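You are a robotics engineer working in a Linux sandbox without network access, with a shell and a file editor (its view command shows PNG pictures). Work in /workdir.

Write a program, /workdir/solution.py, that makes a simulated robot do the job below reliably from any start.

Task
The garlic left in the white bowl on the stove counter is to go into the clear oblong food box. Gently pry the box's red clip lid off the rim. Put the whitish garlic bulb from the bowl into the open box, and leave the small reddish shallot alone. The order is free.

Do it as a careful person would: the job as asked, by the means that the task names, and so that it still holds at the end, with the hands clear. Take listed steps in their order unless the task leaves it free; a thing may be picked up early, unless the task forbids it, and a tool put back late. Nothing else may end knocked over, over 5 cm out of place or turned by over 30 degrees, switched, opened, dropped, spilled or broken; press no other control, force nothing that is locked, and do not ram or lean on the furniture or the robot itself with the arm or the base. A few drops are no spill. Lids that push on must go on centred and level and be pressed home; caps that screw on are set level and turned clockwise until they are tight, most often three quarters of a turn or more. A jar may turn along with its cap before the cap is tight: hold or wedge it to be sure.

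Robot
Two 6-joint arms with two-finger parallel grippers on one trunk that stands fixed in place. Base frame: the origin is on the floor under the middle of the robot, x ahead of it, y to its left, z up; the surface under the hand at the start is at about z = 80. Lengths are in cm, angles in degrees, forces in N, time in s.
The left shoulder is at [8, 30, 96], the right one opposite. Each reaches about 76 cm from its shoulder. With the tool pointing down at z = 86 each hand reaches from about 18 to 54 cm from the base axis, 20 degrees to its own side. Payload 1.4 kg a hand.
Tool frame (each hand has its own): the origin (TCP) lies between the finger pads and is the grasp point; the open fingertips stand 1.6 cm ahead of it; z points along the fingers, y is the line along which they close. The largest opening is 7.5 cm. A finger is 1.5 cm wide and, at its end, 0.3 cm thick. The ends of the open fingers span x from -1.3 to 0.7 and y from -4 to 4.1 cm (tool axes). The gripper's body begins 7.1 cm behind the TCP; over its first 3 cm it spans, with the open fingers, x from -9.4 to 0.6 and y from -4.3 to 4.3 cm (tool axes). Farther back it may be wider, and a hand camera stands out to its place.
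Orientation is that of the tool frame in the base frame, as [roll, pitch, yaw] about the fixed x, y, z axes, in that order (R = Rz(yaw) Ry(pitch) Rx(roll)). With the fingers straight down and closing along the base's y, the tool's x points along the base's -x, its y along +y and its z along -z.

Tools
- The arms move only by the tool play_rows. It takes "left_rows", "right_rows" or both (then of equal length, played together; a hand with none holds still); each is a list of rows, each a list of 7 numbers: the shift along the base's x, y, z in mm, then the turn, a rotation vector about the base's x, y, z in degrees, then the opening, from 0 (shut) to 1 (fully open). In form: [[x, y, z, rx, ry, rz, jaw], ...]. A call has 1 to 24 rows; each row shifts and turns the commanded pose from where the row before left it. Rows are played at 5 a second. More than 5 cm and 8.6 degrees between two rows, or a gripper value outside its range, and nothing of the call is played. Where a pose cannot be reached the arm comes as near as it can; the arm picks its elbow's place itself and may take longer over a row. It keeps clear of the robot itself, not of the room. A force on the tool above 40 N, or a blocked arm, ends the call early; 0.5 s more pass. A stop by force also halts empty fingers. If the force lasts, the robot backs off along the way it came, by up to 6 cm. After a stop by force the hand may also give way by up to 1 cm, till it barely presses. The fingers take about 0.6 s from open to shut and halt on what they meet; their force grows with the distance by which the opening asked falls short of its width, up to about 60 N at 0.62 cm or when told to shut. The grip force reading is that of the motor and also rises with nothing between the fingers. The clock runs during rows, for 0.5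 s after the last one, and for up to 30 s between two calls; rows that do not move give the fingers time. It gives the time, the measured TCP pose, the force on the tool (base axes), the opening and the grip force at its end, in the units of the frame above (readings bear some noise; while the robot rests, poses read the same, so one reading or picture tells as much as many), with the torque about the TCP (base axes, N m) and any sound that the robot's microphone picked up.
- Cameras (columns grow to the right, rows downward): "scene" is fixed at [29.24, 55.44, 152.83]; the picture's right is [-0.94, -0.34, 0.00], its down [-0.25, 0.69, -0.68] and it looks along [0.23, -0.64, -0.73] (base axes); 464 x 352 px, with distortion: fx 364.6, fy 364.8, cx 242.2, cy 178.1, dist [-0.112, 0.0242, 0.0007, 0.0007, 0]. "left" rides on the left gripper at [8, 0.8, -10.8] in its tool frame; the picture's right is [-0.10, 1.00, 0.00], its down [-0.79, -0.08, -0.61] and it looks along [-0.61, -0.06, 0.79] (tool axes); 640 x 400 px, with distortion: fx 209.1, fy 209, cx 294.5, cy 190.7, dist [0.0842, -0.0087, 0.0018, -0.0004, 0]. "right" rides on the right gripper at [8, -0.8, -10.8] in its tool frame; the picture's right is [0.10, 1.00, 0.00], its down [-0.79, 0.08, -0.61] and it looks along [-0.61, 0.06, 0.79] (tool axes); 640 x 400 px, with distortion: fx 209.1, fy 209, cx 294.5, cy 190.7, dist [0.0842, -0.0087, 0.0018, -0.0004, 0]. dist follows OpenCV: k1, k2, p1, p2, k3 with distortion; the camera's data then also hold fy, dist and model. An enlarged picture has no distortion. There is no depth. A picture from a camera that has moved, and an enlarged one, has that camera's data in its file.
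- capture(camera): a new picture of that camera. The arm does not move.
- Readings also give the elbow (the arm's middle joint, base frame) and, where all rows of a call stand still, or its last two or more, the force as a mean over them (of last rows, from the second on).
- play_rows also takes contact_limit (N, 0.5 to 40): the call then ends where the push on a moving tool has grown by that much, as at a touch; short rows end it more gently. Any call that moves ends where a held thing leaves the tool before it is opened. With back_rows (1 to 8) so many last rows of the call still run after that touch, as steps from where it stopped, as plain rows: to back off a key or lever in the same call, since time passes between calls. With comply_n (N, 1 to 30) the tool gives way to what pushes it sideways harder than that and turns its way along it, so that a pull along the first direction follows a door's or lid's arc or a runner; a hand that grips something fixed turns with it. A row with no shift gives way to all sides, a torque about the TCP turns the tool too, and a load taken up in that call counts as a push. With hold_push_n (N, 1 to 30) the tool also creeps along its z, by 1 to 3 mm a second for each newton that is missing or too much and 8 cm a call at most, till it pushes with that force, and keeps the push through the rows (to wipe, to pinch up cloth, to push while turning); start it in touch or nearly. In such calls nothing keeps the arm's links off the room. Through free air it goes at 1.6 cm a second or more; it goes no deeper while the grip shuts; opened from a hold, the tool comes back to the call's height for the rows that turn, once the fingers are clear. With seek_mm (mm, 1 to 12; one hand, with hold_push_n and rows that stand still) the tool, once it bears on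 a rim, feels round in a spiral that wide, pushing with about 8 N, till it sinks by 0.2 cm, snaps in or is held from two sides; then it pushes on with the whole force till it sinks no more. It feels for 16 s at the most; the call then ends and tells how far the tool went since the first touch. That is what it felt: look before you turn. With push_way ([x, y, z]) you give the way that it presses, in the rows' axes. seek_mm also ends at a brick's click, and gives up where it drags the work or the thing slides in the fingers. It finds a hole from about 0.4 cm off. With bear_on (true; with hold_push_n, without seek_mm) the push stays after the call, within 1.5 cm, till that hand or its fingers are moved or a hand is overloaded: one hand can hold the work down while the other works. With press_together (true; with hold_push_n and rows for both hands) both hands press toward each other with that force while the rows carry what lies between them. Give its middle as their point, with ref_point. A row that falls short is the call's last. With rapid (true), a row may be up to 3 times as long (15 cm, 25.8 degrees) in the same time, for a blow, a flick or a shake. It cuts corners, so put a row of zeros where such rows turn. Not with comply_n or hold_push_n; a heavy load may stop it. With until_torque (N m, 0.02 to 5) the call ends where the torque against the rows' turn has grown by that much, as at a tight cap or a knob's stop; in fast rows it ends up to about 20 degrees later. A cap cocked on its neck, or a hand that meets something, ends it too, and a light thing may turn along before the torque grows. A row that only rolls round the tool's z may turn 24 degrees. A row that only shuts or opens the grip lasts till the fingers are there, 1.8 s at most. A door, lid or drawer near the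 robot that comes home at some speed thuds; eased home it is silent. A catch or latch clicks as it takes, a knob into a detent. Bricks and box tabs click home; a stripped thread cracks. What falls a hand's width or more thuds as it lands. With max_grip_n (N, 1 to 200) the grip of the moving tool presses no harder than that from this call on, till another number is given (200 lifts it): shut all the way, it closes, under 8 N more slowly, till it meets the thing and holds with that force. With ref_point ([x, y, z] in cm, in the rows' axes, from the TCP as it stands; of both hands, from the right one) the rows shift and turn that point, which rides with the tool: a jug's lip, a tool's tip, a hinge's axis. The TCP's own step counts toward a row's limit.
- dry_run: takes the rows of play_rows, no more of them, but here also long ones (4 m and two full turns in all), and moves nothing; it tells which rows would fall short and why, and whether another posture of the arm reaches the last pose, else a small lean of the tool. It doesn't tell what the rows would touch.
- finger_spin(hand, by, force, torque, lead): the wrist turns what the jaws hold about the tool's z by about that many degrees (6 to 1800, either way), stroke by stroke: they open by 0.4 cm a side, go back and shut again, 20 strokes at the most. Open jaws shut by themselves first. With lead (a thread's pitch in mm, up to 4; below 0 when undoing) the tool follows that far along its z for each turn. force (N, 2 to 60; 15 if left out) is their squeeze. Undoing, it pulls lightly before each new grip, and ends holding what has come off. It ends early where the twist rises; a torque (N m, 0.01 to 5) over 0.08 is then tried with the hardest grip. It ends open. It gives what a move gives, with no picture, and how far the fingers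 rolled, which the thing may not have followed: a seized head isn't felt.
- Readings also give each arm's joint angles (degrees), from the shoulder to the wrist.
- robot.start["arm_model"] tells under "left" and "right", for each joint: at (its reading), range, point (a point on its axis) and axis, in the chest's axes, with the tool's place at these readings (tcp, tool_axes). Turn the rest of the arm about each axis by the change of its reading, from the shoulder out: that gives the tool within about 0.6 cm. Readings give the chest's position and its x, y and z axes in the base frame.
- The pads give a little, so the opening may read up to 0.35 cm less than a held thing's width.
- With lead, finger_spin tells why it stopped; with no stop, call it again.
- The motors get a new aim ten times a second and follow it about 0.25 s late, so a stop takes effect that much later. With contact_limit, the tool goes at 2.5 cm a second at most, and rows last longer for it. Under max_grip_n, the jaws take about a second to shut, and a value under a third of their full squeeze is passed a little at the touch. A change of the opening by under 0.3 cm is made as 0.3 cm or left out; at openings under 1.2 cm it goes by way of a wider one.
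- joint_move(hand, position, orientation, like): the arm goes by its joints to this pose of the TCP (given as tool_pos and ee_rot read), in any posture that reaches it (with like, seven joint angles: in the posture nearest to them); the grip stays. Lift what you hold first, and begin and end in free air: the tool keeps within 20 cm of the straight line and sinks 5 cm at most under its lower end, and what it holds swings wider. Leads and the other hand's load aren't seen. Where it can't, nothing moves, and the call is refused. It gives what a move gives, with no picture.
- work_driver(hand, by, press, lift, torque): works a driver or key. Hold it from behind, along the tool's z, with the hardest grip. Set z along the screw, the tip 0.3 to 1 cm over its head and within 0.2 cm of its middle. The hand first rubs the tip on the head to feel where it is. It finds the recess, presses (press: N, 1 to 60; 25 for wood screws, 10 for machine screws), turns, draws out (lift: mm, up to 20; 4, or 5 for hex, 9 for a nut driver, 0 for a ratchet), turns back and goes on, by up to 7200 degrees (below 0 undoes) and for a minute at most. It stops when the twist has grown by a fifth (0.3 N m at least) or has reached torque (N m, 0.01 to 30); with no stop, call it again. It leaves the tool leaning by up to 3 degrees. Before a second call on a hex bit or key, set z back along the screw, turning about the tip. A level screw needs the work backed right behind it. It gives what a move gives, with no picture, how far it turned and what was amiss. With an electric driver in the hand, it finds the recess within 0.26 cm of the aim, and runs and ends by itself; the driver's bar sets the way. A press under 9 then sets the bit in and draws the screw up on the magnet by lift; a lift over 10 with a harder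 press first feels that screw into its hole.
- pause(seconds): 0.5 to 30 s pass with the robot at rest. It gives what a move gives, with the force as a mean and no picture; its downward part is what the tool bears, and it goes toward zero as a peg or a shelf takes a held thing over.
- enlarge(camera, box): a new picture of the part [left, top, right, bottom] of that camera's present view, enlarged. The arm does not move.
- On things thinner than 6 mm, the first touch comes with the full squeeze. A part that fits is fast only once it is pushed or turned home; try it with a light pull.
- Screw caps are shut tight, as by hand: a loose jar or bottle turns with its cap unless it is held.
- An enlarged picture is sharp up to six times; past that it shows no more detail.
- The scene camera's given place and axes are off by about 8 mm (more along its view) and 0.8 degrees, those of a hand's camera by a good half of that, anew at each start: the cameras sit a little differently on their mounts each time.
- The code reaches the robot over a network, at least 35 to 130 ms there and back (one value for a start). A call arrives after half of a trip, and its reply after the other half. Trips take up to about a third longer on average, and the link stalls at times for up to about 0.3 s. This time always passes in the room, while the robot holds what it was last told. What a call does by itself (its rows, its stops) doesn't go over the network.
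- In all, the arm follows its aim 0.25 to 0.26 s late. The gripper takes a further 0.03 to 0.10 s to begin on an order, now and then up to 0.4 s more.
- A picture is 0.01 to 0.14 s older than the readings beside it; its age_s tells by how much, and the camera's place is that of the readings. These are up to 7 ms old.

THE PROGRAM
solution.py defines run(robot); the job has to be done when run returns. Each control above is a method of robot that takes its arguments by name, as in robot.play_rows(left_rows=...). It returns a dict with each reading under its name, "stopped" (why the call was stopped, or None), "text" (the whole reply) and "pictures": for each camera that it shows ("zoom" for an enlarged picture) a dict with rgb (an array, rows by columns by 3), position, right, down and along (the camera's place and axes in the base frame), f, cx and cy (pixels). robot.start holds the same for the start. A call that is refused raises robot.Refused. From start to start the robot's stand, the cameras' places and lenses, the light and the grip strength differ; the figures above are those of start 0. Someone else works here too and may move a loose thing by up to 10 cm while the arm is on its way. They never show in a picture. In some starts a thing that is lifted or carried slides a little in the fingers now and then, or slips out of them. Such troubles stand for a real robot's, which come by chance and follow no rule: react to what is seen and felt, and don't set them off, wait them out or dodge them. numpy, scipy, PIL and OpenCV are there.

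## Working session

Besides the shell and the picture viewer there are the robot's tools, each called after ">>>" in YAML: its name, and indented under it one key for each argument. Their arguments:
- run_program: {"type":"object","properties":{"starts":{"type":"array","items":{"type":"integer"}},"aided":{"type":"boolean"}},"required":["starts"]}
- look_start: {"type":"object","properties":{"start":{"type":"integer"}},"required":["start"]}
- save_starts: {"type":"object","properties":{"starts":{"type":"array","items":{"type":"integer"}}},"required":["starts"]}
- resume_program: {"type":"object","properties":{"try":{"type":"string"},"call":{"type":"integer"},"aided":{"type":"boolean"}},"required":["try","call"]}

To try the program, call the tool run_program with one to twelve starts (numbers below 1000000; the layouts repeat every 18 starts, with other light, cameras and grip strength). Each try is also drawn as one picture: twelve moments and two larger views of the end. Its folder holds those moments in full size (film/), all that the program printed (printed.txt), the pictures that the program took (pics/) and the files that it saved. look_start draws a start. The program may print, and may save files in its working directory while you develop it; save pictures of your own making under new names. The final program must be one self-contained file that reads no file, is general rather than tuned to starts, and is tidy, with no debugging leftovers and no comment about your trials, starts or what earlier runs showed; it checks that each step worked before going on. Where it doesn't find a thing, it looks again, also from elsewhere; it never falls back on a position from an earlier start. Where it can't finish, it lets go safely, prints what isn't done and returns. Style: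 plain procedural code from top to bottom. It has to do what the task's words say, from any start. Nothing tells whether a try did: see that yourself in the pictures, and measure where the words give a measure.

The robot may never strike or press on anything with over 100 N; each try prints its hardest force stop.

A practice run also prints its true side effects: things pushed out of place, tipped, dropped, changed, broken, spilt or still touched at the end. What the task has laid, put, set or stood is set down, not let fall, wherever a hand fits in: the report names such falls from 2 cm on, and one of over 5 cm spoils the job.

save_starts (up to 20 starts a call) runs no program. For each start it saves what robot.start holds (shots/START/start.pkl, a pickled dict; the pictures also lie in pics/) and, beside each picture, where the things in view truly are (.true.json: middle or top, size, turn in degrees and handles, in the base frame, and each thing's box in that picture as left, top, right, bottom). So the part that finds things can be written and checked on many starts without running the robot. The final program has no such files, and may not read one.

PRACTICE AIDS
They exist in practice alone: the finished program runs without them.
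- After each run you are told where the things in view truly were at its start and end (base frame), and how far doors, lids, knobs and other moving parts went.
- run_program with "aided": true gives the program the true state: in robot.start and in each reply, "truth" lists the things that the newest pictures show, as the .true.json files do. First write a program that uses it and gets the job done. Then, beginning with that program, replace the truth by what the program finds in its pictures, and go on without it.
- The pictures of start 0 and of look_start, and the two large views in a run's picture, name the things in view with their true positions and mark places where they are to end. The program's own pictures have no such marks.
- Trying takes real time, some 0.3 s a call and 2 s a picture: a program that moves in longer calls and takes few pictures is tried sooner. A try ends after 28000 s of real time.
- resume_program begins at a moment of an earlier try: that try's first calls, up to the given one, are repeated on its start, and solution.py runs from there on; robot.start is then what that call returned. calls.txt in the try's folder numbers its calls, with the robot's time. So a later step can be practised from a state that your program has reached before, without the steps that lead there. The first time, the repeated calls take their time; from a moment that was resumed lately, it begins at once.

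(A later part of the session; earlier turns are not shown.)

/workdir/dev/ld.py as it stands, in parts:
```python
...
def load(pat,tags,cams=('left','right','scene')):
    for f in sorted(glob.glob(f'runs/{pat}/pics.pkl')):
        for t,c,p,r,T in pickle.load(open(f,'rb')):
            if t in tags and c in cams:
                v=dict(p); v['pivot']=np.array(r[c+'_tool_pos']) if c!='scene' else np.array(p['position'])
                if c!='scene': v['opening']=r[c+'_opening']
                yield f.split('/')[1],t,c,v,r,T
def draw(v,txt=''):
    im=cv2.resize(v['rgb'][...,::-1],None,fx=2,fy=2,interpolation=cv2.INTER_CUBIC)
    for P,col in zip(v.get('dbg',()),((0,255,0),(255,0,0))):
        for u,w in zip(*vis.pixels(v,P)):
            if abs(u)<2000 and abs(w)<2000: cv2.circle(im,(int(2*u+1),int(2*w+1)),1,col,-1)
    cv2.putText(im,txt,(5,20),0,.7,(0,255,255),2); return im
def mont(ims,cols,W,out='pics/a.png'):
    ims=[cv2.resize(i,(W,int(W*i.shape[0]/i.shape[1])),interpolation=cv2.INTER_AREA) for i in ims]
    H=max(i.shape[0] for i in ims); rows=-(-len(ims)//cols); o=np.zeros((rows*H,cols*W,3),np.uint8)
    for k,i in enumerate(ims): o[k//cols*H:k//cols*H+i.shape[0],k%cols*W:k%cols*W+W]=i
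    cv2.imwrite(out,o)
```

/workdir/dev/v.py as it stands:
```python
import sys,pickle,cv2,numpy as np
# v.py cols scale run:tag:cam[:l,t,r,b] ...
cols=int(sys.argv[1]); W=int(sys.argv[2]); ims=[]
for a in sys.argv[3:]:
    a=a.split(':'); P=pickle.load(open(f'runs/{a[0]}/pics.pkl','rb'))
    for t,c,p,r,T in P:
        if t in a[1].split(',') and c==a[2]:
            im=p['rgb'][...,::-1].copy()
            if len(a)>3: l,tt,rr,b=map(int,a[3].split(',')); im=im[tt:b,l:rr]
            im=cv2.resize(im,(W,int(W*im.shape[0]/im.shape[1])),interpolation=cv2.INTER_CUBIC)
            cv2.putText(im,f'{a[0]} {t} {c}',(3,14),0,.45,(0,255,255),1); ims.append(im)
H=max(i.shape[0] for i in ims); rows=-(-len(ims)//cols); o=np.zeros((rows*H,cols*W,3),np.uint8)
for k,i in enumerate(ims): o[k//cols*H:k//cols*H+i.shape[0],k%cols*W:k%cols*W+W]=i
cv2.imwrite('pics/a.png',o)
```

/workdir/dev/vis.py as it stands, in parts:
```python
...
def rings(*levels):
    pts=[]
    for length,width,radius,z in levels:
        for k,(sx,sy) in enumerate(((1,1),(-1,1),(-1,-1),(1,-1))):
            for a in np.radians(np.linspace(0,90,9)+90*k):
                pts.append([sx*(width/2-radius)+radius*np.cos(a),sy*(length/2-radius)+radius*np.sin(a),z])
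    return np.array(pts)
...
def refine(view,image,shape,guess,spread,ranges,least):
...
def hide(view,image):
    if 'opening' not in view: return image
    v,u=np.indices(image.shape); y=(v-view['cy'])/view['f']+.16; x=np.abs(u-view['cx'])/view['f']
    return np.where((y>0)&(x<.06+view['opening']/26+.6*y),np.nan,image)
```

>>> run_program:
  starts: [1,3,4,5,7,8]
  aided: true

```text
start 1: the program ran to its end; ended at 72 s after 63 calls; force stops 0; side effects: garlic bulb was let fall 4 cm into its place; picture: runs/020_start1/film.png
truly, at the start (base frame, cm): food box middle [46.5, -11.0, 83.4], turned -90.0 degrees; garlic bulb middle [63.5, 6.4, 83.5], turned -90.0 degrees; shallot middle [42.5, 25.0, 81.7], turned -90.0 degrees; tomato sauce bottle middle [58.0, 31.2, 91.8], turned -90.0 degrees; food box lid middle [46.5, -11.0, 86.6], turned -90.0 degrees; sugar jar middle [63.0, 20.5, 90.7], turned -90.0 degrees; annatto oil bottle middle [66.0, -33.5, 91.8], turned -90.0 degrees; sugar jar lid middle [63.0, 20.5, 100.5], turned -90.0 degrees; stock powder jar middle [69.0, 35.8, 91.2], turned -90.0 degrees; pan lid middle [66.5, -13.6, 85.6], turned -90.0 degrees; brown plate middle [66.5, -13.6, 81.7], turned -90.0 degrees; stock powder jar lid middle [69.0, 35.8, 101.5], turned -90.0 degrees; serving bowl middle [63.5, 6.4, 83.6], turned -90.0 degrees; hob right zone button middle [60.0, 64.0, 86.0], slid to -0.0 (shut 0.0, open 0.2); salt jar middle [81.0, -39.3, 89.9], turned -90.0 degrees; salt jar lid middle [81.0, -39.3, 99.0], turned -90.0 degrees
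truly, at the end (base frame, cm): food box middle [47.9, -15.1, 83.4], turned -119.0 degrees; garlic bulb middle [62.4, 6.5, 83.5], turned -88.0 degrees; shallot middle [42.5, 25.0, 81.7], turned -90.0 degrees; food box lid middle [39.4, -26.6, 84.0], turned -118.0 degrees; tomato sauce bottle middle [58.0, 31.2, 91.8], turned -90.0 degrees; sugar jar lid middle [63.0, 20.5, 100.5], turned -90.0 degrees; sugar jar middle [63.0, 20.5, 90.7], turned -90.0 degrees; serving bowl middle [63.5, 6.4, 83.6], turned -90.0 degrees; stock powder jar lid middle [69.0, 35.8, 101.5], turned -90.0 degrees; stock powder jar middle [69.0, 35.8, 91.2], turned -90.0 degrees; annatto oil bottle middle [66.0, -33.5, 91.8], turned -90.0 degrees; pan lid middle [66.5, -13.6, 85.6], turned -90.0 degrees; brown plate middle [66.5, -13.6, 81.7], turned -90.0 degrees
truly, parts that move: hob right zone button slides from 0 (shut) to 2 (open) mm: -0 at the start, -0 to -0 on the way, -0 at the end
high right [ 1.19  0.74 -0.9   0.02 -1.06 -3.01 -0.  ] 1.0
near right [ 1.15  0.96 -0.79  0.02 -0.9  -3.26 -0.08] 0.93
pinch 0.86 past [0.18 0.31 0.34] pushed [0.1 1.2 0. ]
high left [ 1.66 -1.4  -0.97 -0.02 -1.31 -0.55  0.01] 0.93
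near left [ 1.6  -1.64 -0.77  0.07  0.03  0.82 -0.82] 0.91
gap [0.01 0.84 0.1 ] [-0.07  0.06  0.03]
   > heard: pop
POP pop 8 0.43 [-1.7, 7.9, 0.7] 8
      box [48.3, -15.8, 84.0] -120.0 5 lid [38.9, -27.3, 88.4] -119.0 9
      box [48.3, -15.5, 83.4] -119.0 0 lid [39.5, -26.7, 84.1] -119.0 24
lid t=37.1 r p=[ 34.72 -35.82  82.19] e=[0. 0. 0.] er=[0. 0. 0.] F=[1.0, -0.4, -0.2] T=[-0.02, -0.01, 0.04] o=0.0 g=0.0 stopped in row 8 (right hand): the held thing left
   > right hand out of reach, approached as far as the arm can: row 4 (row 4: the arm would meet the robot's body; short by 0.6 cm and 0.0 degrees)
grasp t=50.8 l p=[63.73  6.33 82.76] e=[ 0.21 -0.17  1.37] er=[-0.5 -0.4 -0.4] F=[-8.0, 2.5, 1.5] T=[0.04, 0.0, 0.01] o=6.02 g=0.0 
4.08 [ 0.2   0.05 -1.1 ] [-0.1 -0.1  0. ] [0.  0.  0.1]
held [ 0.61 -0.78 -6.28] 1.65
   > left hand out of reach, approached as far as the arm can: row 2 (row 2: the arm is stretched; short by 0.5 cm and 0.0 degrees)
   > left hand out of reach, approached as far as the arm can: row 1 (row 1: the arm is stretched; short by 1.5 cm and 1.0 degrees)
put [14.1 22.   0.1] 0.0
   > left hand out of reach, approached as far as the arm can: row 3 (row 3: the arm can't take that pose from this posture; short by 2.9 cm and 3.0 degrees)

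start 3: the program ran to its end; ended at 70 s after 66 calls; force stops 0; side effects: tub0 was pushed out of place; picture: runs/020_start3/film.png
truly, at the start (base frame, cm): food box middle [51.5, -6.0, 83.4], turned -90.0 degrees; garlic bulb middle [68.5, 11.4, 83.5], turned -90.0 degrees; shallot middle [47.5, 30.0, 81.7], turned -90.0 degrees; tomato sauce bottle middle [63.0, 36.2, 91.8], turned -90.0 degrees; food box lid middle [51.5, -6.0, 86.6], turned -90.0 degrees; sugar jar middle [68.0, 25.5, 90.7], turned -90.0 degrees; sugar jar lid middle [68.0, 25.5, 100.5], turned -90.0 degrees; annatto oil bottle middle [71.0, -28.5, 91.8], turned -90.0 degrees; serving bowl middle [68.5, 11.4, 83.6], turned -90.0 degrees; stock powder jar middle [74.0, 40.8, 91.2], turned -90.0 degrees; stock powder jar lid middle [74.0, 40.8, 101.5], turned -90.0 degrees; pan lid middle [71.5, -8.6, 85.6], turned -90.0 degrees; brown plate middle [71.5, -8.6, 81.7], turned -90.0 degrees
truly, at the end (base frame, cm): food box middle [48.1, -15.2, 83.4], turned -111.0 degrees; garlic bulb middle [48.1, -13.3, 82.5], turned -84.0 degrees; food box lid middle [42.9, -25.6, 84.6], turned -115.0 degrees; shallot middle [47.5, 30.0, 81.7], turned -90.0 degrees; sugar jar lid middle [68.0, 25.5, 100.5], turned -90.0 degrees; tomato sauce bottle middle [63.0, 36.2, 91.8], turned -90.0 degrees; sugar jar middle [68.0, 25.5, 90.7], turned -90.0 degrees; serving bowl middle [66.8, 9.7, 83.6], turned -83.0 degrees; annatto oil bottle middle [71.0, -28.5, 91.8], turned -90.0 degrees; stock powder jar lid middle [74.0, 40.8, 101.5], turned -90.0 degrees; stock powder jar middle [74.0, 40.8, 91.2], turned -90.0 degrees; pan lid middle [71.5, -8.6, 85.6], turned -90.0 degrees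; brown plate middle [71.5, -8.6, 81.7], turned -90.0 degrees
high right [-0.2   0.45  0.97 -0.03  1.24  3.54  0.34] 1.0
near right [-0.45  0.67  1.12 -0.04  1.03  3.43 -0.18] 0.95
pinch 0.89 past [0.11 0.66 0.29] pushed [0.  1.2 0. ]
high left [-1.87 -0.12  1.19 -0.02  2.2   4.51  0.99] 0.98
near left [-2.07 -0.24  1.08  0.02  1.73  4.63  0.99] 1.0
gap [-0.19  0.33  0.1 ] [-0.04  0.17  0.  ]
   > heard: pop
POP pop 8 1.04 [-2.9, 9.2, 0.0] 7
      box [47.7, -14.7, 83.4] -111.0 0 lid [44.7, -21.2, 88.4] -117.0 9
      box [47.7, -14.8, 83.4] -111.0 0 lid [43.9, -23.1, 85.6] -120.0 37
lid t=37.1 r p=[ 39.25 -30.67  83.09] e=[0. 0. 0.] er=[0. 0. 0.] F=[0.0, 0.0, -1.1] T=[-0.01, 0.03, -0.03] o=0.0 g=0.1 stopped in row 8 (right hand): the held thing left
grasp t=50.4 l p=[69.62 11.01 84.69] e=[ 0.89 -0.28  2.53] er=[-0.8 -3.3  0. ] F=[-5.4, 1.3, 3.2] T=[0.0, 0.05, 0.02] o=5.99 g=0.1 
4.03 [ 1.2  -0.59  1.16] [0.4 0.  0. ] [ 0.4 -0.2  0.1]
held [-0.72  0.63 -1.35] 4.03
put [ 0.6  1.4 -0.6] 4.03
   > left hand out of reach, approached as far as the arm can: row 3 (row 3: the arm can't take that pose from this posture; short by 0.9 cm and 1.0 degrees)

start 4: the program ran to its end; ended at 74 s after 66 calls; force stops 0; side effects: none; picture: runs/020_start4/film.png
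truly, at the start (base frame, cm): food box middle [46.5, -11.0, 83.4], turned -90.0 degrees; garlic bulb middle [63.5, 6.4, 83.5], turned -90.0 degrees; shallot middle [42.5, 25.0, 81.7], turned -90.0 degrees; tomato sauce bottle middle [58.0, 31.2, 91.8], turned -90.0 degrees; food box lid middle [46.5, -11.0, 86.6], turned -90.0 degrees; sugar jar middle [63.0, 20.5, 90.7], turned -90.0 degrees; annatto oil bottle middle [66.0, -33.5, 91.8], turned -90.0 degrees; sugar jar lid middle [63.0, 20.5, 100.5], turned -90.0 degrees; stock powder jar middle [69.0, 35.8, 91.2], turned -90.0 degrees; pan lid middle [66.5, -13.6, 85.6], turned -90.0 degrees; brown plate middle [66.5, -13.6, 81.7], turned -90.0 degrees; stock powder jar lid middle [69.0, 35.8, 101.5], turned -90.0 degrees; serving bowl middle [63.5, 6.4, 83.6], turned -90.0 degrees; hob right zone button middle [60.0, 64.0, 86.0], slid to -0.0 (shut 0.0, open 0.2); salt jar middle [81.0, -39.3, 89.9], turned -90.0 degrees; cooking wine bottle middle [83.0, 36.5, 92.3], turned -90.0 degrees
truly, at the end (base frame, cm): food box middle [46.7, -9.8, 83.4], turned -93.0 degrees; garlic bulb middle [46.9, -9.8, 82.5], turned -81.0 degrees; shallot middle [42.5, 25.0, 81.7], turned -90.0 degrees; food box lid middle [40.1, -28.7, 80.5], turned -125.0 degrees; tomato sauce bottle middle [58.0, 31.2, 91.8], turned -90.0 degrees; sugar jar lid middle [63.0, 20.5, 100.5], turned -90.0 degrees; sugar jar middle [63.0, 20.5, 90.7], turned -90.0 degrees; serving bowl middle [63.9, 6.0, 83.6], turned -85.0 degrees; stock powder jar lid middle [69.0, 35.8, 101.5], turned -90.0 degrees; stock powder jar middle [69.0, 35.8, 91.2], turned -90.0 degrees; annatto oil bottle middle [66.0, -33.5, 91.8], turned -90.0 degrees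; pan lid middle [66.5, -13.6, 85.6], turned -90.0 degrees; brown plate middle [66.5, -13.6, 81.7], turned -90.0 degrees
truly, parts that move: hob right zone button slides from 0 (shut) to 2 (open) mm: -0 at the start, -0 to -0 on the way, -0 at the end
high right [ 1.06  0.15 -0.57  0.07 -0.36 -0.63 -0.74] 1.0
near right [ 1.1   0.19 -0.46  0.07 -0.64 -0.75 -0.65] 0.93
pinch 0.84 past [0.01 0.42 0.48] pushed [0.3 0.9 0.1]
high left [ 1.79 -1.18 -0.88 -0.11  0.68  1.24  1.29] 0.92
near left [ 1.76 -1.31 -0.53 -0.04  2.17  3.05  0.61] 0.93
gap [-0.1   0.73  0.07] [-0.13  0.07 -0.17]
   > heard: pop
POP pop 11 1.3 [2.0, 9.6, -2.8] 9
      box [46.8, -9.7, 83.4] -93.0 0 lid [39.7, -28.5, 86.6] -124.0 15
      box [46.8, -9.7, 83.4] -93.0 0 lid [40.2, -28.7, 81.1] -125.0 4
lid t=40.7 r p=[ 34.58 -35.95  82.18] e=[-0.12  0.05  0.38] er=[ 0.  -0.4  0.3] F=[-0.8, 0.6, 1.8] T=[0.06, 0.0, 0.02] o=0.87 g=13.7 
   > right hand out of reach, approached as far as the arm can: row 5 (row 5: the arm would meet the robot's body; short by 0.8 cm and 0.0 degrees)
grasp t=54.4 l p=[64.15  5.86 83.  ] e=[-0.05 -0.08  1.12] er=[-0.  -0.7 -0.6] F=[-6.6, 3.0, 2.6] T=[0.04, 0.09, -0.03] o=6.0 g=0.0 
4.06 [ 0.36 -0.15 -0.5 ] [-0.1 -0.2  0. ] [0.  0.  0.1]
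held [-0.52  0.01  0.4 ] 4.06
put [ 0.6 -0.2 -0.7] 4.06

start 5: the program ran to its end; ended at 29 s after 32 calls; force stops 0; side effects: tub0 was pushed out of place; tub0 is still touched; tub0/cap is still touched; picture: runs/020_start5/film.png
truly, at the start (base frame, cm): food box middle [51.5, -11.0, 83.4], turned -90.0 degrees; garlic bulb middle [68.5, 6.4, 83.5], turned -90.0 degrees; shallot middle [47.5, 25.0, 81.7], turned -90.0 degrees; food box lid middle [51.5, -11.0, 86.6], turned -90.0 degrees; tomato sauce bottle middle [63.0, 31.2, 91.8], turned -90.0 degrees; sugar jar middle [68.0, 20.5, 90.7], turned -90.0 degrees; annatto oil bottle middle [71.0, -33.5, 91.8], turned -90.0 degrees; sugar jar lid middle [68.0, 20.5, 100.5], turned -90.0 degrees; stock powder jar middle [74.0, 35.8, 91.2], turned -90.0 degrees; pan lid middle [71.5, -13.6, 85.6], turned -90.0 degrees; brown plate middle [71.5, -13.6, 81.7], turned -90.0 degrees; stock powder jar lid middle [74.0, 35.8, 101.5], turned -90.0 degrees; serving bowl middle [68.5, 6.4, 83.6], turned -90.0 degrees; hob right zone button middle [65.0, 64.0, 86.0], slid to -0.0 (shut 0.0, open 0.2)
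truly, at the end (base frame, cm): food box middle [51.7, -9.0, 85.3], turned -99.0 degrees; garlic bulb middle [68.5, 6.4, 83.5], turned -90.0 degrees; food box lid middle [51.5, -9.9, 88.4], turned -99.0 degrees; serving bowl middle [68.5, 6.4, 83.6], turned -90.0 degrees; pan lid middle [71.5, -13.6, 85.6], turned -90.0 degrees; brown plate middle [71.5, -13.6, 81.7], turned -90.0 degrees; sugar jar middle [68.0, 20.5, 90.7], turned -90.0 degrees; annatto oil bottle middle [71.0, -33.5, 91.8], turned -90.0 degrees; shallot middle [47.5, 25.0, 81.7], turned -90.0 degrees; sugar jar lid middle [68.0, 20.5, 100.5], turned -90.0 degrees; tomato sauce bottle middle [63.0, 31.2, 91.8], turned -90.0 degrees; stock powder jar middle [74.0, 35.8, 91.2], turned -90.0 degrees; salt jar middle [86.0, -39.3, 89.9], turned -90.0 degrees; utensil holder middle [93.5, -14.2, 90.5], turned -90.0 degrees; ladle middle [91.6, -17.6, 94.1], turned -1.0 degrees; stock powder jar lid middle [74.0, 35.8, 101.5], turned -90.0 degrees
truly, parts that move: hob right zone button slides from 0 (shut) to 2 (open) mm: -0 at the start, -0 to -0 on the way, -0 at the end
high right [-0.41  0.15  0.45  0.02 -2.6  -2.12 -0.56] 1.0
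near right [-0.65  0.28 -0.04  0.02 -1.96 -1.95 -1.15] 0.99
pinch 0.84 past [0.05 0.36 0.13] pushed [0.1 1.4 0. ]
high left [ 0.31  0.09  0.14 -0.17  0.82  1.37  2.53] 1.0
near left [ 0.24 -0.08  0.25 -0.09  1.47  2.63  1.8 ] 0.96
gap [-0.24  0.03  0.1 ] [-0.12  0.24  0.  ]
POP None 23 2.67 [-0.6, 20.8, 0.6] 11

start 7: the program ran to its end; ended at 73 s after 68 calls; force stops 0; side effects: none; picture: runs/020_start7/film.png
truly, at the start (base frame, cm): food box middle [46.5, -11.0, 83.4], turned -90.0 degrees; garlic bulb middle [63.5, 6.4, 83.5], turned -90.0 degrees; shallot middle [42.5, 25.0, 81.7], turned -90.0 degrees; tomato sauce bottle middle [58.0, 31.2, 91.8], turned -90.0 degrees; food box lid middle [46.5, -11.0, 86.6], turned -90.0 degrees; sugar jar middle [63.0, 20.5, 90.7], turned -90.0 degrees; annatto oil bottle middle [66.0, -33.5, 91.8], turned -90.0 degrees; sugar jar lid middle [63.0, 20.5, 100.5], turned -90.0 degrees; stock powder jar middle [69.0, 35.8, 91.2], turned -90.0 degrees; pan lid middle [66.5, -13.6, 85.6], turned -90.0 degrees; brown plate middle [66.5, -13.6, 81.7], turned -90.0 degrees; stock powder jar lid middle [69.0, 35.8, 101.5], turned -90.0 degrees; serving bowl middle [63.5, 6.4, 83.6], turned -90.0 degrees; hob right zone button middle [60.0, 64.0, 86.0], slid to -0.0 (shut 0.0, open 0.2); salt jar middle [81.0, -39.3, 89.9], turned -90.0 degrees; salt jar lid middle [81.0, -39.3, 99.0], turned -90.0 degrees
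truly, at the end (base frame, cm): food box middle [46.8, -10.5, 83.4], turned -101.0 degrees; garlic bulb middle [47.1, -10.1, 82.5], turned -81.0 degrees; shallot middle [42.5, 25.0, 81.7], turned -90.0 degrees; food box lid middle [39.9, -26.8, 80.5], turned -123.0 degrees; tomato sauce bottle middle [58.0, 31.2, 91.8], turned -90.0 degrees; sugar jar lid middle [63.0, 20.5, 100.5], turned -90.0 degrees; sugar jar middle [63.0, 20.5, 90.7], turned -90.0 degrees; serving bowl middle [63.5, 6.4, 83.6], turned -90.0 degrees; stock powder jar lid middle [69.0, 35.8, 101.5], turned -90.0 degrees; stock powder jar middle [69.0, 35.8, 91.2], turned -90.0 degrees; annatto oil bottle middle [66.0, -33.5, 91.8], turned -90.0 degrees; pan lid middle [66.5, -13.6, 85.6], turned -90.0 degrees; brown plate middle [66.5, -13.6, 81.7], turned -90.0 degrees
truly, parts that move: hob right zone button slides from 0 (shut) to 2 (open) mm: -0 at the start, -0 to -0 on the way, -0 at the end
high right [ 0.95  0.79 -0.19 -0.01  0.72 -0.16  0.41] 1.0
near right [ 0.82  0.96  0.08 -0.02  0.55 -0.34  0.21] 0.92
pinch 0.88 past [-0.16  0.45  0.12] pushed [0.  1.3 0. ]
high left [ 0.76 -1.19  0.17 -0.03  0.47  2.56  0.45] 1.0
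near left [ 0.71 -1.34  0.52  0.01  2.1   4.29  0.1 ] 0.88
gap [0.16 0.84 0.05] [-0.01  0.13  0.13]
   > heard: pop
POP pop 14 1.68 [0.4, 12.7, -0.6] 11
      box [46.8, -10.5, 83.4] -101.0 0 lid [39.5, -26.5, 87.6] -122.0 9
      box [46.8, -10.5, 83.4] -101.0 0 lid [39.9, -26.8, 81.2] -123.0 5
lid t=40.2 r p=[ 34.55 -35.66  82.14] e=[0.05 0.04 0.34] er=[-0.1 -0.6  0.1] F=[-1.1, -0.8, 2.4] T=[0.05, -0.01, 0.04] o=0.88 g=13.1 
   > right hand out of reach, approached as far as the arm can: row 4 (row 4: the arm would meet the robot's body; short by 1.0 cm and 0.0 degrees)
grasp t=53.2 l p=[64.06  6.09 83.65] e=[ 0.19 -0.35  1.49] er=[-0.6 -1.4 -0. ] F=[-6.8, 2.3, 2.8] T=[0.05, 0.08, -0.01] o=5.98 g=0.1 
4.06 [ 0.71 -0.32  0.17] [0.  0.1 0. ] [0.  0.  0.1]
held [-0.71  0.52 -0.27] 4.06
put [ 0.4  0.3 -0.5] 4.06

start 8: the program ran to its end; ended at 67 s after 64 calls; force stops 0; side effects: none; picture: runs/020_start8/film.png
truly, at the start (base frame, cm): food box middle [51.5, -11.0, 83.4], turned -90.0 degrees; garlic bulb middle [68.5, 6.4, 83.5], turned -90.0 degrees; shallot middle [47.5, 25.0, 81.7], turned -90.0 degrees; food box lid middle [51.5, -11.0, 86.6], turned -90.0 degrees; tomato sauce bottle middle [63.0, 31.2, 91.8], turned -90.0 degrees; sugar jar middle [68.0, 20.5, 90.7], turned -90.0 degrees; annatto oil bottle middle [71.0, -33.5, 91.8], turned -90.0 degrees; sugar jar lid middle [68.0, 20.5, 100.5], turned -90.0 degrees; stock powder jar middle [74.0, 35.8, 91.2], turned -90.0 degrees; pan lid middle [71.5, -13.6, 85.6], turned -90.0 degrees; brown plate middle [71.5, -13.6, 81.7], turned -90.0 degrees; stock powder jar lid middle [74.0, 35.8, 101.5], turned -90.0 degrees; serving bowl middle [68.5, 6.4, 83.6], turned -90.0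 degrees; hob right zone button middle [65.0, 64.0, 86.0], slid to -0.0 (shut 0.0, open 0.2)
truly, at the end (base frame, cm): food box middle [53.3, -11.9, 83.4], turned -114.0 degrees; garlic bulb middle [52.1, -11.7, 82.5], turned -82.0 degrees; shallot middle [47.5, 25.0, 81.7], turned -90.0 degrees; food box lid middle [44.8, -27.9, 80.5], turned -121.0 degrees; tomato sauce bottle middle [63.0, 31.2, 91.8], turned -90.0 degrees; sugar jar lid middle [68.0, 20.5, 100.5], turned -90.0 degrees; sugar jar middle [68.0, 20.5, 90.7], turned -90.0 degrees; annatto oil bottle middle [71.0, -33.5, 91.8], turned -90.0 degrees; serving bowl middle [68.5, 6.4, 83.6], turned -90.0 degrees; stock powder jar lid middle [74.0, 35.8, 101.5], turned -90.0 degrees; stock powder jar middle [74.0, 35.8, 91.2], turned -90.0 degrees; pan lid middle [71.5, -13.6, 85.6], turned -90.0 degrees
truly, parts that move: hob right zone button slides from 0 (shut) to 2 (open) mm: -0 at the start, -0 to -0 on the way, -0 at the end
high right [ 0.1   0.95 -0.42  0.03  2.43  3.08 -0.65] 1.01
near right [ 0.1   1.32 -0.24  0.03  1.65  3.22 -0.67] 0.95
pinch 0.89 past [0.17 0.45 0.39] pushed [0. 1. 0.]
high left [-0.85  0.01  0.51 -0.08  1.8  -0.83  1.61] 1.0
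near left [-0.82 -0.1   0.67 -0.03  2.4   0.71  0.99] 0.91
gap [-0.14  0.19  0.08] [-0.04  0.16  0.05]
   > heard: pop
POP pop 8 0.41 [-2.2, 9.0, -0.2] 9
      box [53.2, -14.9, 86.4] -125.0 29 lid [44.8, -27.8, 88.0] -122.0 13
      box [53.7, -12.6, 83.4] -117.0 0 lid [45.1, -27.9, 81.7] -120.0 8
lid t=35.1 r p=[ 39.56 -35.84  82.39] e=[0.06 0.16 0.59] er=[ 0.4 -0.9  0.5] F=[-1.9, 0.3, 3.2] T=[0.1, -0.06, 0.02] o=0.93 g=10.0 
grasp t=48.6 l p=[68.9  6.4 83.6] e=[ 0.13 -0.11  1.45] er=[-0.3 -1.3  0. ] F=[-14.6, 4.6, 1.5] T=[0.05, 0.04, -0.01] o=5.96 g=0.0 
4.07 [ 0.59 -0.09  0.14] [0.1 0.1 0. ] [0.  0.  0.1]
held [-0.47  0.2  -0.24] 4.07
   > left hand out of reach, approached as far as the arm can: row 2 (row 2: the arm is stretched; short by 1.8 cm and 0.0 degrees)
   > left hand out of reach, approached as far as the arm can: row 1 (row 1: the arm is stretched; short by 1.9 cm and 1.0 degrees)
put [-1.   0.2  0.1] 4.07
   > left hand out of reach, approached as far as the arm can: row 2 (row 2: the arm can't take that pose from this posture; short by 2.2 cm and 3.0 degrees)
```

```bash
cd /workdir; python dev/v.py 4 400 020_start5:near,touch,tilt,pop:left:195,110,395,235 020_start1:pop,lidup:left:195,0,435,200  020_start3:pop,lidup:left:195,0,435,200 020_start8:pop,lidup:left:195,0,435,200 020_start4:pop,lidup:left:195,0,435,200;  python - <<'E'
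import pickle,sys; sys.path.insert(0,'dev')
from lib import *
for s,a,b in ((5,11,30),(8,14,26)):
  M,L=pickle.load(open(f'runs/020_start{s}/log.pkl','rb'))
  for r,c in L[a:b]:
    T={t['name']:t for t in r['truth']}
    print(r['time'],r['left_tool_pos'],r['left_wrist_force'],r['left_opening'],r['right_tool_pos'],r['right_opening'],T['food box']['centre'],T['food box']['tilt'],T['food box']['yaw'],T['food box lid']['centre'][2],T['food box lid']['tilt'])
E
```

```text
18.5 [50.98, -0.14, 85.77] [5.6, 2.9, -2.7] 0.0 [50.1, -19.44, 86.76] 0.84 [51.5, -9.5, 83.5] 1 -92.0 86.7 1
20.6 [50.91, -0.22, 88.62] [-3.5, 7.6, 2.3] 0.0 [50.06, -19.42, 86.66] 0.93 [51.6, -9.0, 85.0] 11 -92.0 88.2 11
21.6 [50.91, -0.26, 88.73] [-2.2, 8.2, 1.7] 0.4 [50.06, -19.45, 86.65] 0.93 [51.5, -9.1, 84.9] 10 -92.0 88.1 10
22.6 [50.91, -0.26, 88.73] [-2.5, 8.4, -1.2] 0.53 [50.05, -19.45, 86.65] 0.93 [51.5, -9.1, 84.9] 10 -92.0 88.1 10
23.8 [50.92, -0.25, 88.73] [-0.9, 7.7, 0.0] 0.96 [50.07, -19.45, 86.64] 0.93 [51.6, -9.1, 85.0] 10 -92.0 88.2 11
24.7 [50.95, -0.35, 88.86] [-3.0, 10.5, 1.3] 1.27 [50.03, -19.41, 86.65] 0.96 [51.6, -9.1, 85.1] 11 -92.0 88.3 12
25.7 [50.95, -0.41, 88.86] [-0.4, 12.2, -1.0] 1.58 [50.0, -19.38, 86.63] 0.96 [51.6, -9.1, 85.2] 12 -92.0 88.4 12
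26.7 [50.95, -0.49, 88.86] [-0.8, 15.7, 0.9] 1.83 [49.73, -19.29, 86.25] 0.96 [51.5, -9.1, 85.0] 14 -93.0 88.2 14
27.7 [51.15, -0.56, 89.1] [0.4, 18.0, -0.1] 2.17 [49.55, -19.17, 86.11] 0.99 [51.6, -9.0, 85.1] 16 -95.0 88.3 16
28.6 [51.54, -0.58, 89.35] [-0.6, 20.8, 0.6] 2.67 [49.14, -18.96, 86.3] 1.02 [51.7, -9.0, 85.3] 15 -99.0 88.4 15
23.2 [49.58, -0.61, 88.85] [-2.4, 8.9, -0.3] 1.11 [50.71, -18.69, 86.53] 0.96 [51.3, -9.7, 84.6] 9 -90.0 88.1 10
24.8 [49.64, -0.51, 86.58] [-1.9, 4.9, -1.4] 1.15 [50.93, -18.83, 86.59] 0.93 [51.4, -10.2, 83.4] 0 -89.0 87.2 3
25.8 [49.82, -0.37, 86.55] [2.2, 0.2, -2.0] 1.11 [50.92, -18.97, 86.51] 0.93 [51.5, -10.2, 83.4] 0 -89.0 87.1 3
26.8 [49.35, 3.45, 87.15] [5.8, -2.6, -6.3] 1.11 [50.92, -18.96, 86.51] 0.93 [51.5, -10.2, 83.4] 0 -89.0 87.1 3
27.9 [46.66, 3.13, 94.5] [5.0, -0.7, -2.4] 1.11 [50.92, -18.96, 86.51] 0.93 [51.5, -10.2, 83.4] 0 -89.0 87.1 3
29.3 [46.66, 3.13, 94.49] [3.6, -0.5, -1.5] 1.11 [50.83, -18.87, 89.47] 0.89 [51.4, -10.1, 83.4] 0 -90.0 89.8 5
30.9 [46.65, 3.12, 94.49] [3.8, -1.2, -2.2] 1.11 [45.52, -24.73, 90.34] 0.89 [51.4, -10.1, 83.4] 0 -90.0 89.8 7
32.9 [46.64, 3.12, 94.49] [1.9, -0.9, -1.1] 1.11 [39.31, -35.43, 89.29] 0.89 [53.2, -14.9, 86.4] 29 -125.0 88.0 13
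35.1 [46.63, 3.12, 94.48] [2.8, -0.5, -1.7] 1.11 [39.56, -35.84, 82.39] 0.93 [53.7, -12.6, 83.4] 0 -117.0 81.7 8
36.5 [46.62, 3.11, 94.48] [2.7, -0.1, -1.8] 1.11 [39.61, -35.88, 82.28] 1.92 [53.7, -12.6, 83.4] 0 -117.0 81.2 5
38.1 [46.61, 3.11, 94.48] [2.1, -0.6, -0.7] 1.11 [36.4, -38.0, 82.69] 1.92 [53.7, -12.6, 83.4] 0 -117.0 80.5 0
39.5 [46.61, 3.11, 94.48] [2.8, -1.2, -1.9] 1.11 [36.52, -38.19, 94.65] 1.92 [53.7, -12.6, 83.4] 0 -117.0 80.5 0
```

View /workdir/pics/a.png

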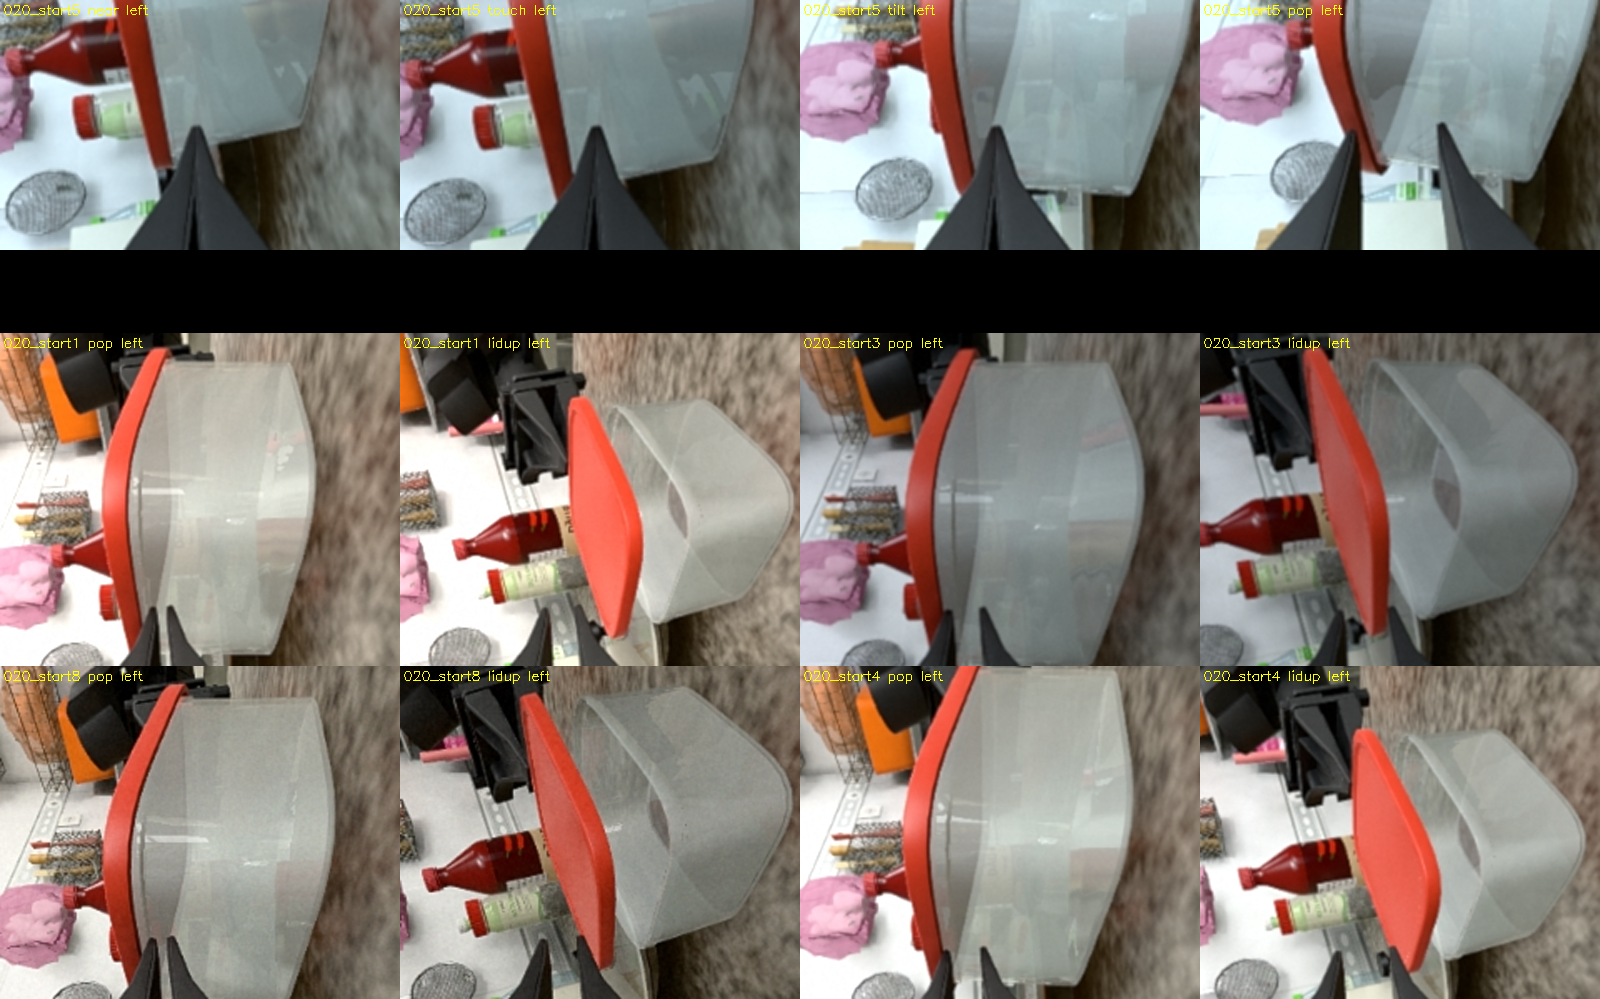

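```bash
cd /workdir; python dev/v.py 3 530 020_start4:over:left 020_start4:over:right 020_start4:zoom:scene 020_start4:far,above,close,prebox,overbox,after:left
```

```text
(no output)
```

View /workdir/pics/a.png

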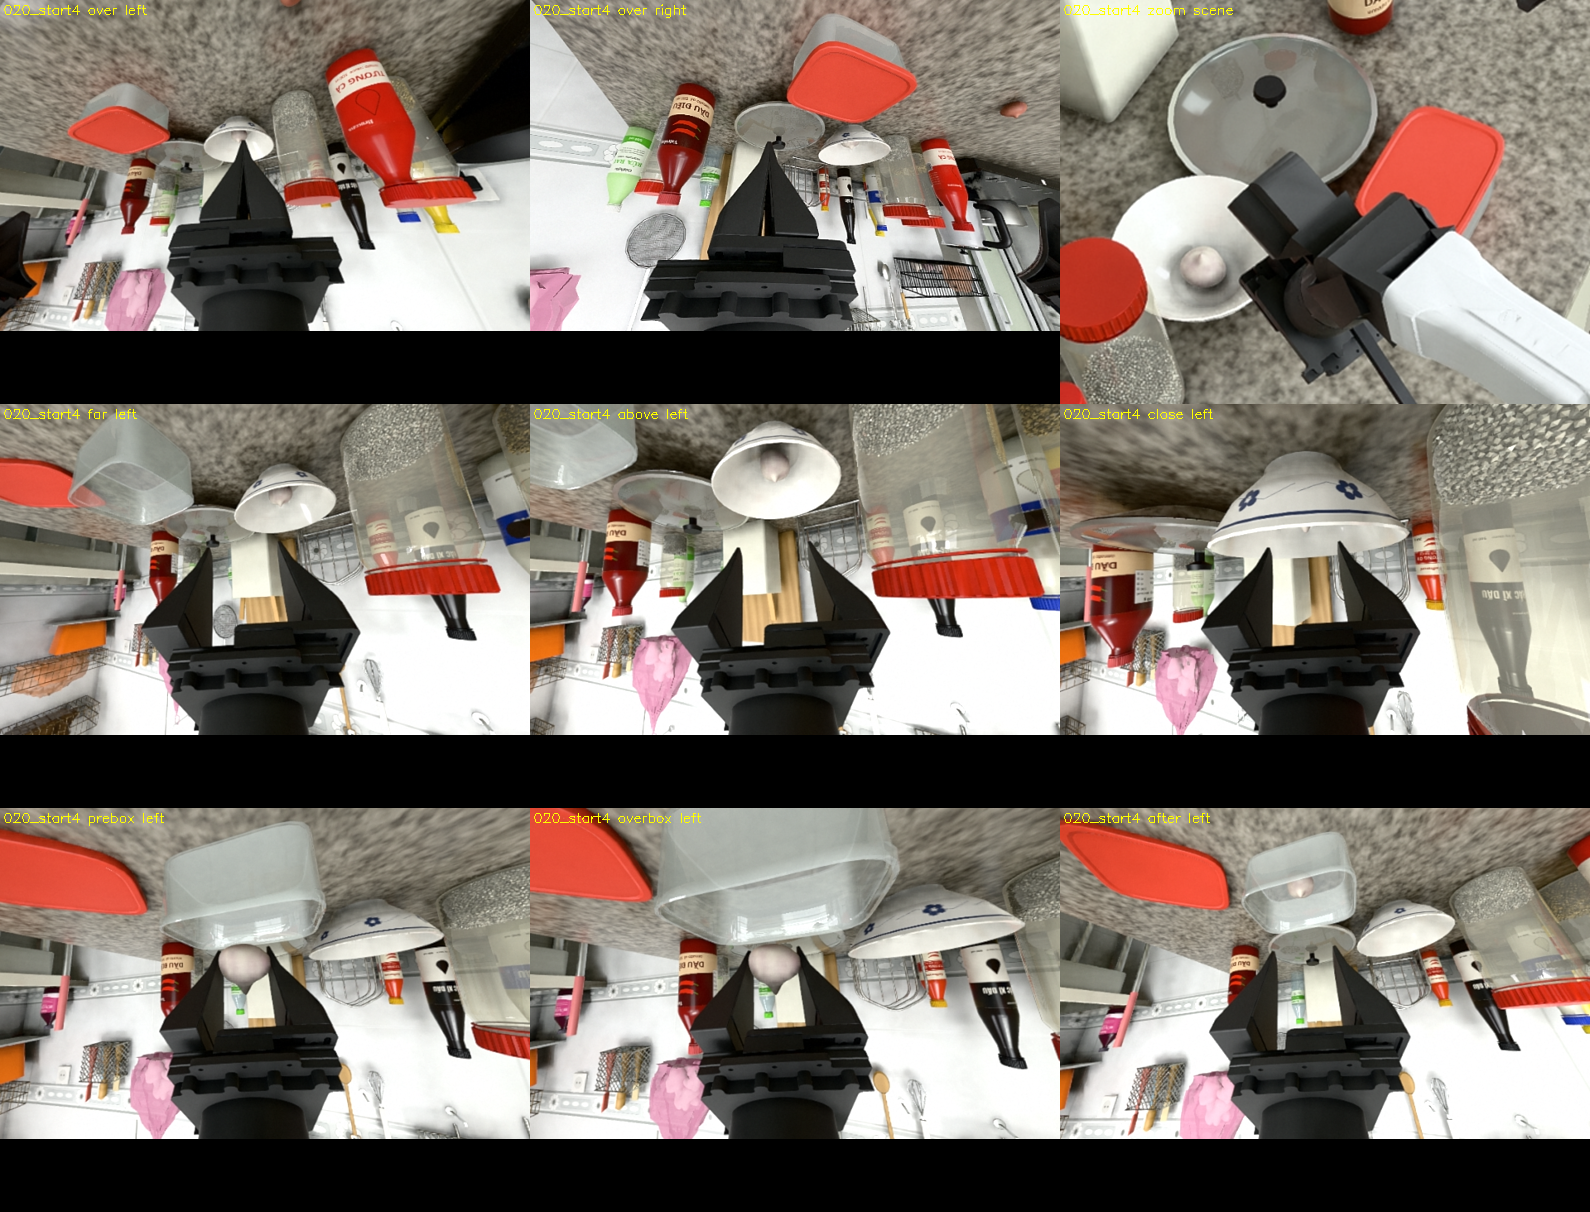

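```bash
cd /workdir; cat >> dev/vis.py <<'E'
def redness(view):
    r,g,b=np.moveaxis(view['rgb'].astype(float),-1,0)
    return np.clip((r-(g+b)/2)/150,0,1.3)
def paleness(view):
    r,g,b=np.moveaxis(np.log(cv2.GaussianBlur(view['rgb'].astype(float),(0,0),.7)+12),-1,0)
    return np.clip(((g+b)/2-r)*5,-1.5,1.5)+g*.8
E
cat > /tmp/a.py <<'E'
import sys; sys.path.insert(0,'dev')
from ld import *
from vis import *
def test(name,shape,feat,tags,cams,least,zc,show=False,pat='0[12][09]*'):
  D=[];ims=[]
  for run,t,c,v,r,T in load(pat,tags,cams):
    L=T[name]
    if L['tilt']>3 or (name=='food box' and T['food box lid']['centre'][2]>85): continue
    g=[*L['centre'][:2],L['centre'][2]-zc,L['yaw']+90,0,0,0]
    s,f,vi=refine(v,hide(v,feat(v)),shape,g,[3,3,1,.3,4,4,4],(20,12,8,5,3,3),least)
    d=s-g; u=np.array(g[:2])-v['position'][:2]; u/=np.linalg.norm(u)
    D.append([*d[:3],*d[4:],d[:2]@u,f])
    if show: print(run,t,c,d,round(f,2),round(vi,2)); ims.append(draw(v,f'{run} {t}')[:450,250:950])
  D=np.array(D); print(name,'mean',D.mean(0),'sd',D.std(0))
  return ims
if __name__=='__main__':
  for rad in (2.6,3.0):
    LID=rings((16.9,11.6,rad,6.2),(16.9,11.6,rad,6.9),(16.6,11.3,rad-.15,7.1))
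    for c in ('left','right'): test('food box lid',LID,redness,('high',),(c,),.2,6.6)
  BOWL=rings((16.6,16.6,8.3,7.2),(16.6,16.6,8.3,6.9),(12.6,12.6,6.3,3.6),(6.6,6.6,3.3,0))
  ims=test('serving bowl',BOWL,paleness,('above',),('left',),.2,3.6,True,'020*')
  ims+=test('serving bowl',BOWL,paleness,('close',),('left',),.2,3.6,True,'020*')
  BOX=rings((15.9,11,2.5,6.7),(14.7,9.8,2.2,0.2))
  ims+=test('food box',BOX,paleness,('prebox',),('left',),.2,3.4,True,'020*')
  mont(ims,4,400)
E
python /tmp/a.py
```

```text
food box lid mean [ 0.44 -0.69 -0.14  0.76  0.39  1.07  0.8   0.99] sd [1.14 0.72 0.77 1.37 2.12 0.9  1.23 0.02]
food box lid mean [ 0.61  0.5  -0.23  0.1  -0.83 -0.48  0.76  0.98] sd [0.6  0.3  0.61 1.45 2.3  0.49 0.5  0.02]
food box lid mean [ 0.35 -0.59 -0.07  0.72  0.34  0.97  0.67  1.  ] sd [1.14 0.7  0.76 1.39 2.01 0.84 1.22 0.  ]
food box lid mean [ 0.62  0.5  -0.32 -0.11 -0.64 -0.48  0.77  1.  ] sd [0.56 0.26 0.55 1.44 2.28 0.41 0.44 0.01]
020_start1 above left [ 0.39 -0.04 -0.66  0.   -2.47 -1.52 -0.35] 0.99 1.0
020_start3 above left [-1.11 -0.18  1.95 -0.    2.07  2.93  0.29] 1.03 0.89
020_start4 above left [ 0.87 -0.33  0.07 -0.   -0.99 -0.37  0.28] 0.98 1.0
020_start7 above left [ 0.23 -0.5   0.65  0.    0.53  2.16  0.05] 0.96 1.0
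020_start8 above left [-1.39  0.62  0.58  0.    2.3   0.09 -0.79] 0.94 1.0
serving bowl mean [-0.2  -0.09  0.52  0.29  0.66 -0.11 -0.16  0.98] sd [0.88 0.39 0.85 1.82 1.65 0.41 0.93 0.03]
020_start1 close left [ 0.61  0.07 -0.82 -0.01 -2.32 -2.59  1.45] 0.73 0.78
020_start3 close left [-1.23 -0.05  1.69  0.03  2.39  2.78 -4.87] 0.71 0.76
020_start4 close left [ 0.92 -0.5   0.07  0.02 -1.57 -1.91 -2.77] 0.68 0.73
020_start7 close left [ 0.35 -0.6   0.7   0.01  0.35  0.45 -2.27] 0.71 0.75
020_start8 close left [-1.19  0.51  0.33  0.    2.08 -0.87 -0.15] 0.72 0.8
serving bowl mean [-0.11 -0.11  0.39  0.19 -0.43 -1.72 -0.06  0.71] sd [0.92 0.4  0.82 1.89 1.91 2.18 0.96 0.02]
020_start1 prebox left [ 0.98  0.52 -0.75 -0.01 -1.33  1.08  1.62] 0.72 0.91
020_start3 prebox left [-1.58 -2.01  0.22  0.02  1.54  6.29 -3.9 ] 0.61 0.82
020_start4 prebox left [ 1.2  -0.88  0.04 -0.   -1.52 -0.34  0.48] 0.78 0.82
020_start7 prebox left [ 0.31 -1.36  0.33  0.    1.11  2.35 -0.28] 0.69 0.81
020_start8 prebox left [-0.57  0.55 -0.1  -0.01  7.03 -0.52  1.51] 0.62 0.84
food box mean [ 0.07 -0.64 -0.05  1.37  1.77 -0.11  0.27  0.69] sd [1.03 1.02 0.38 3.09 2.49 2.02 0.9  0.06]
```

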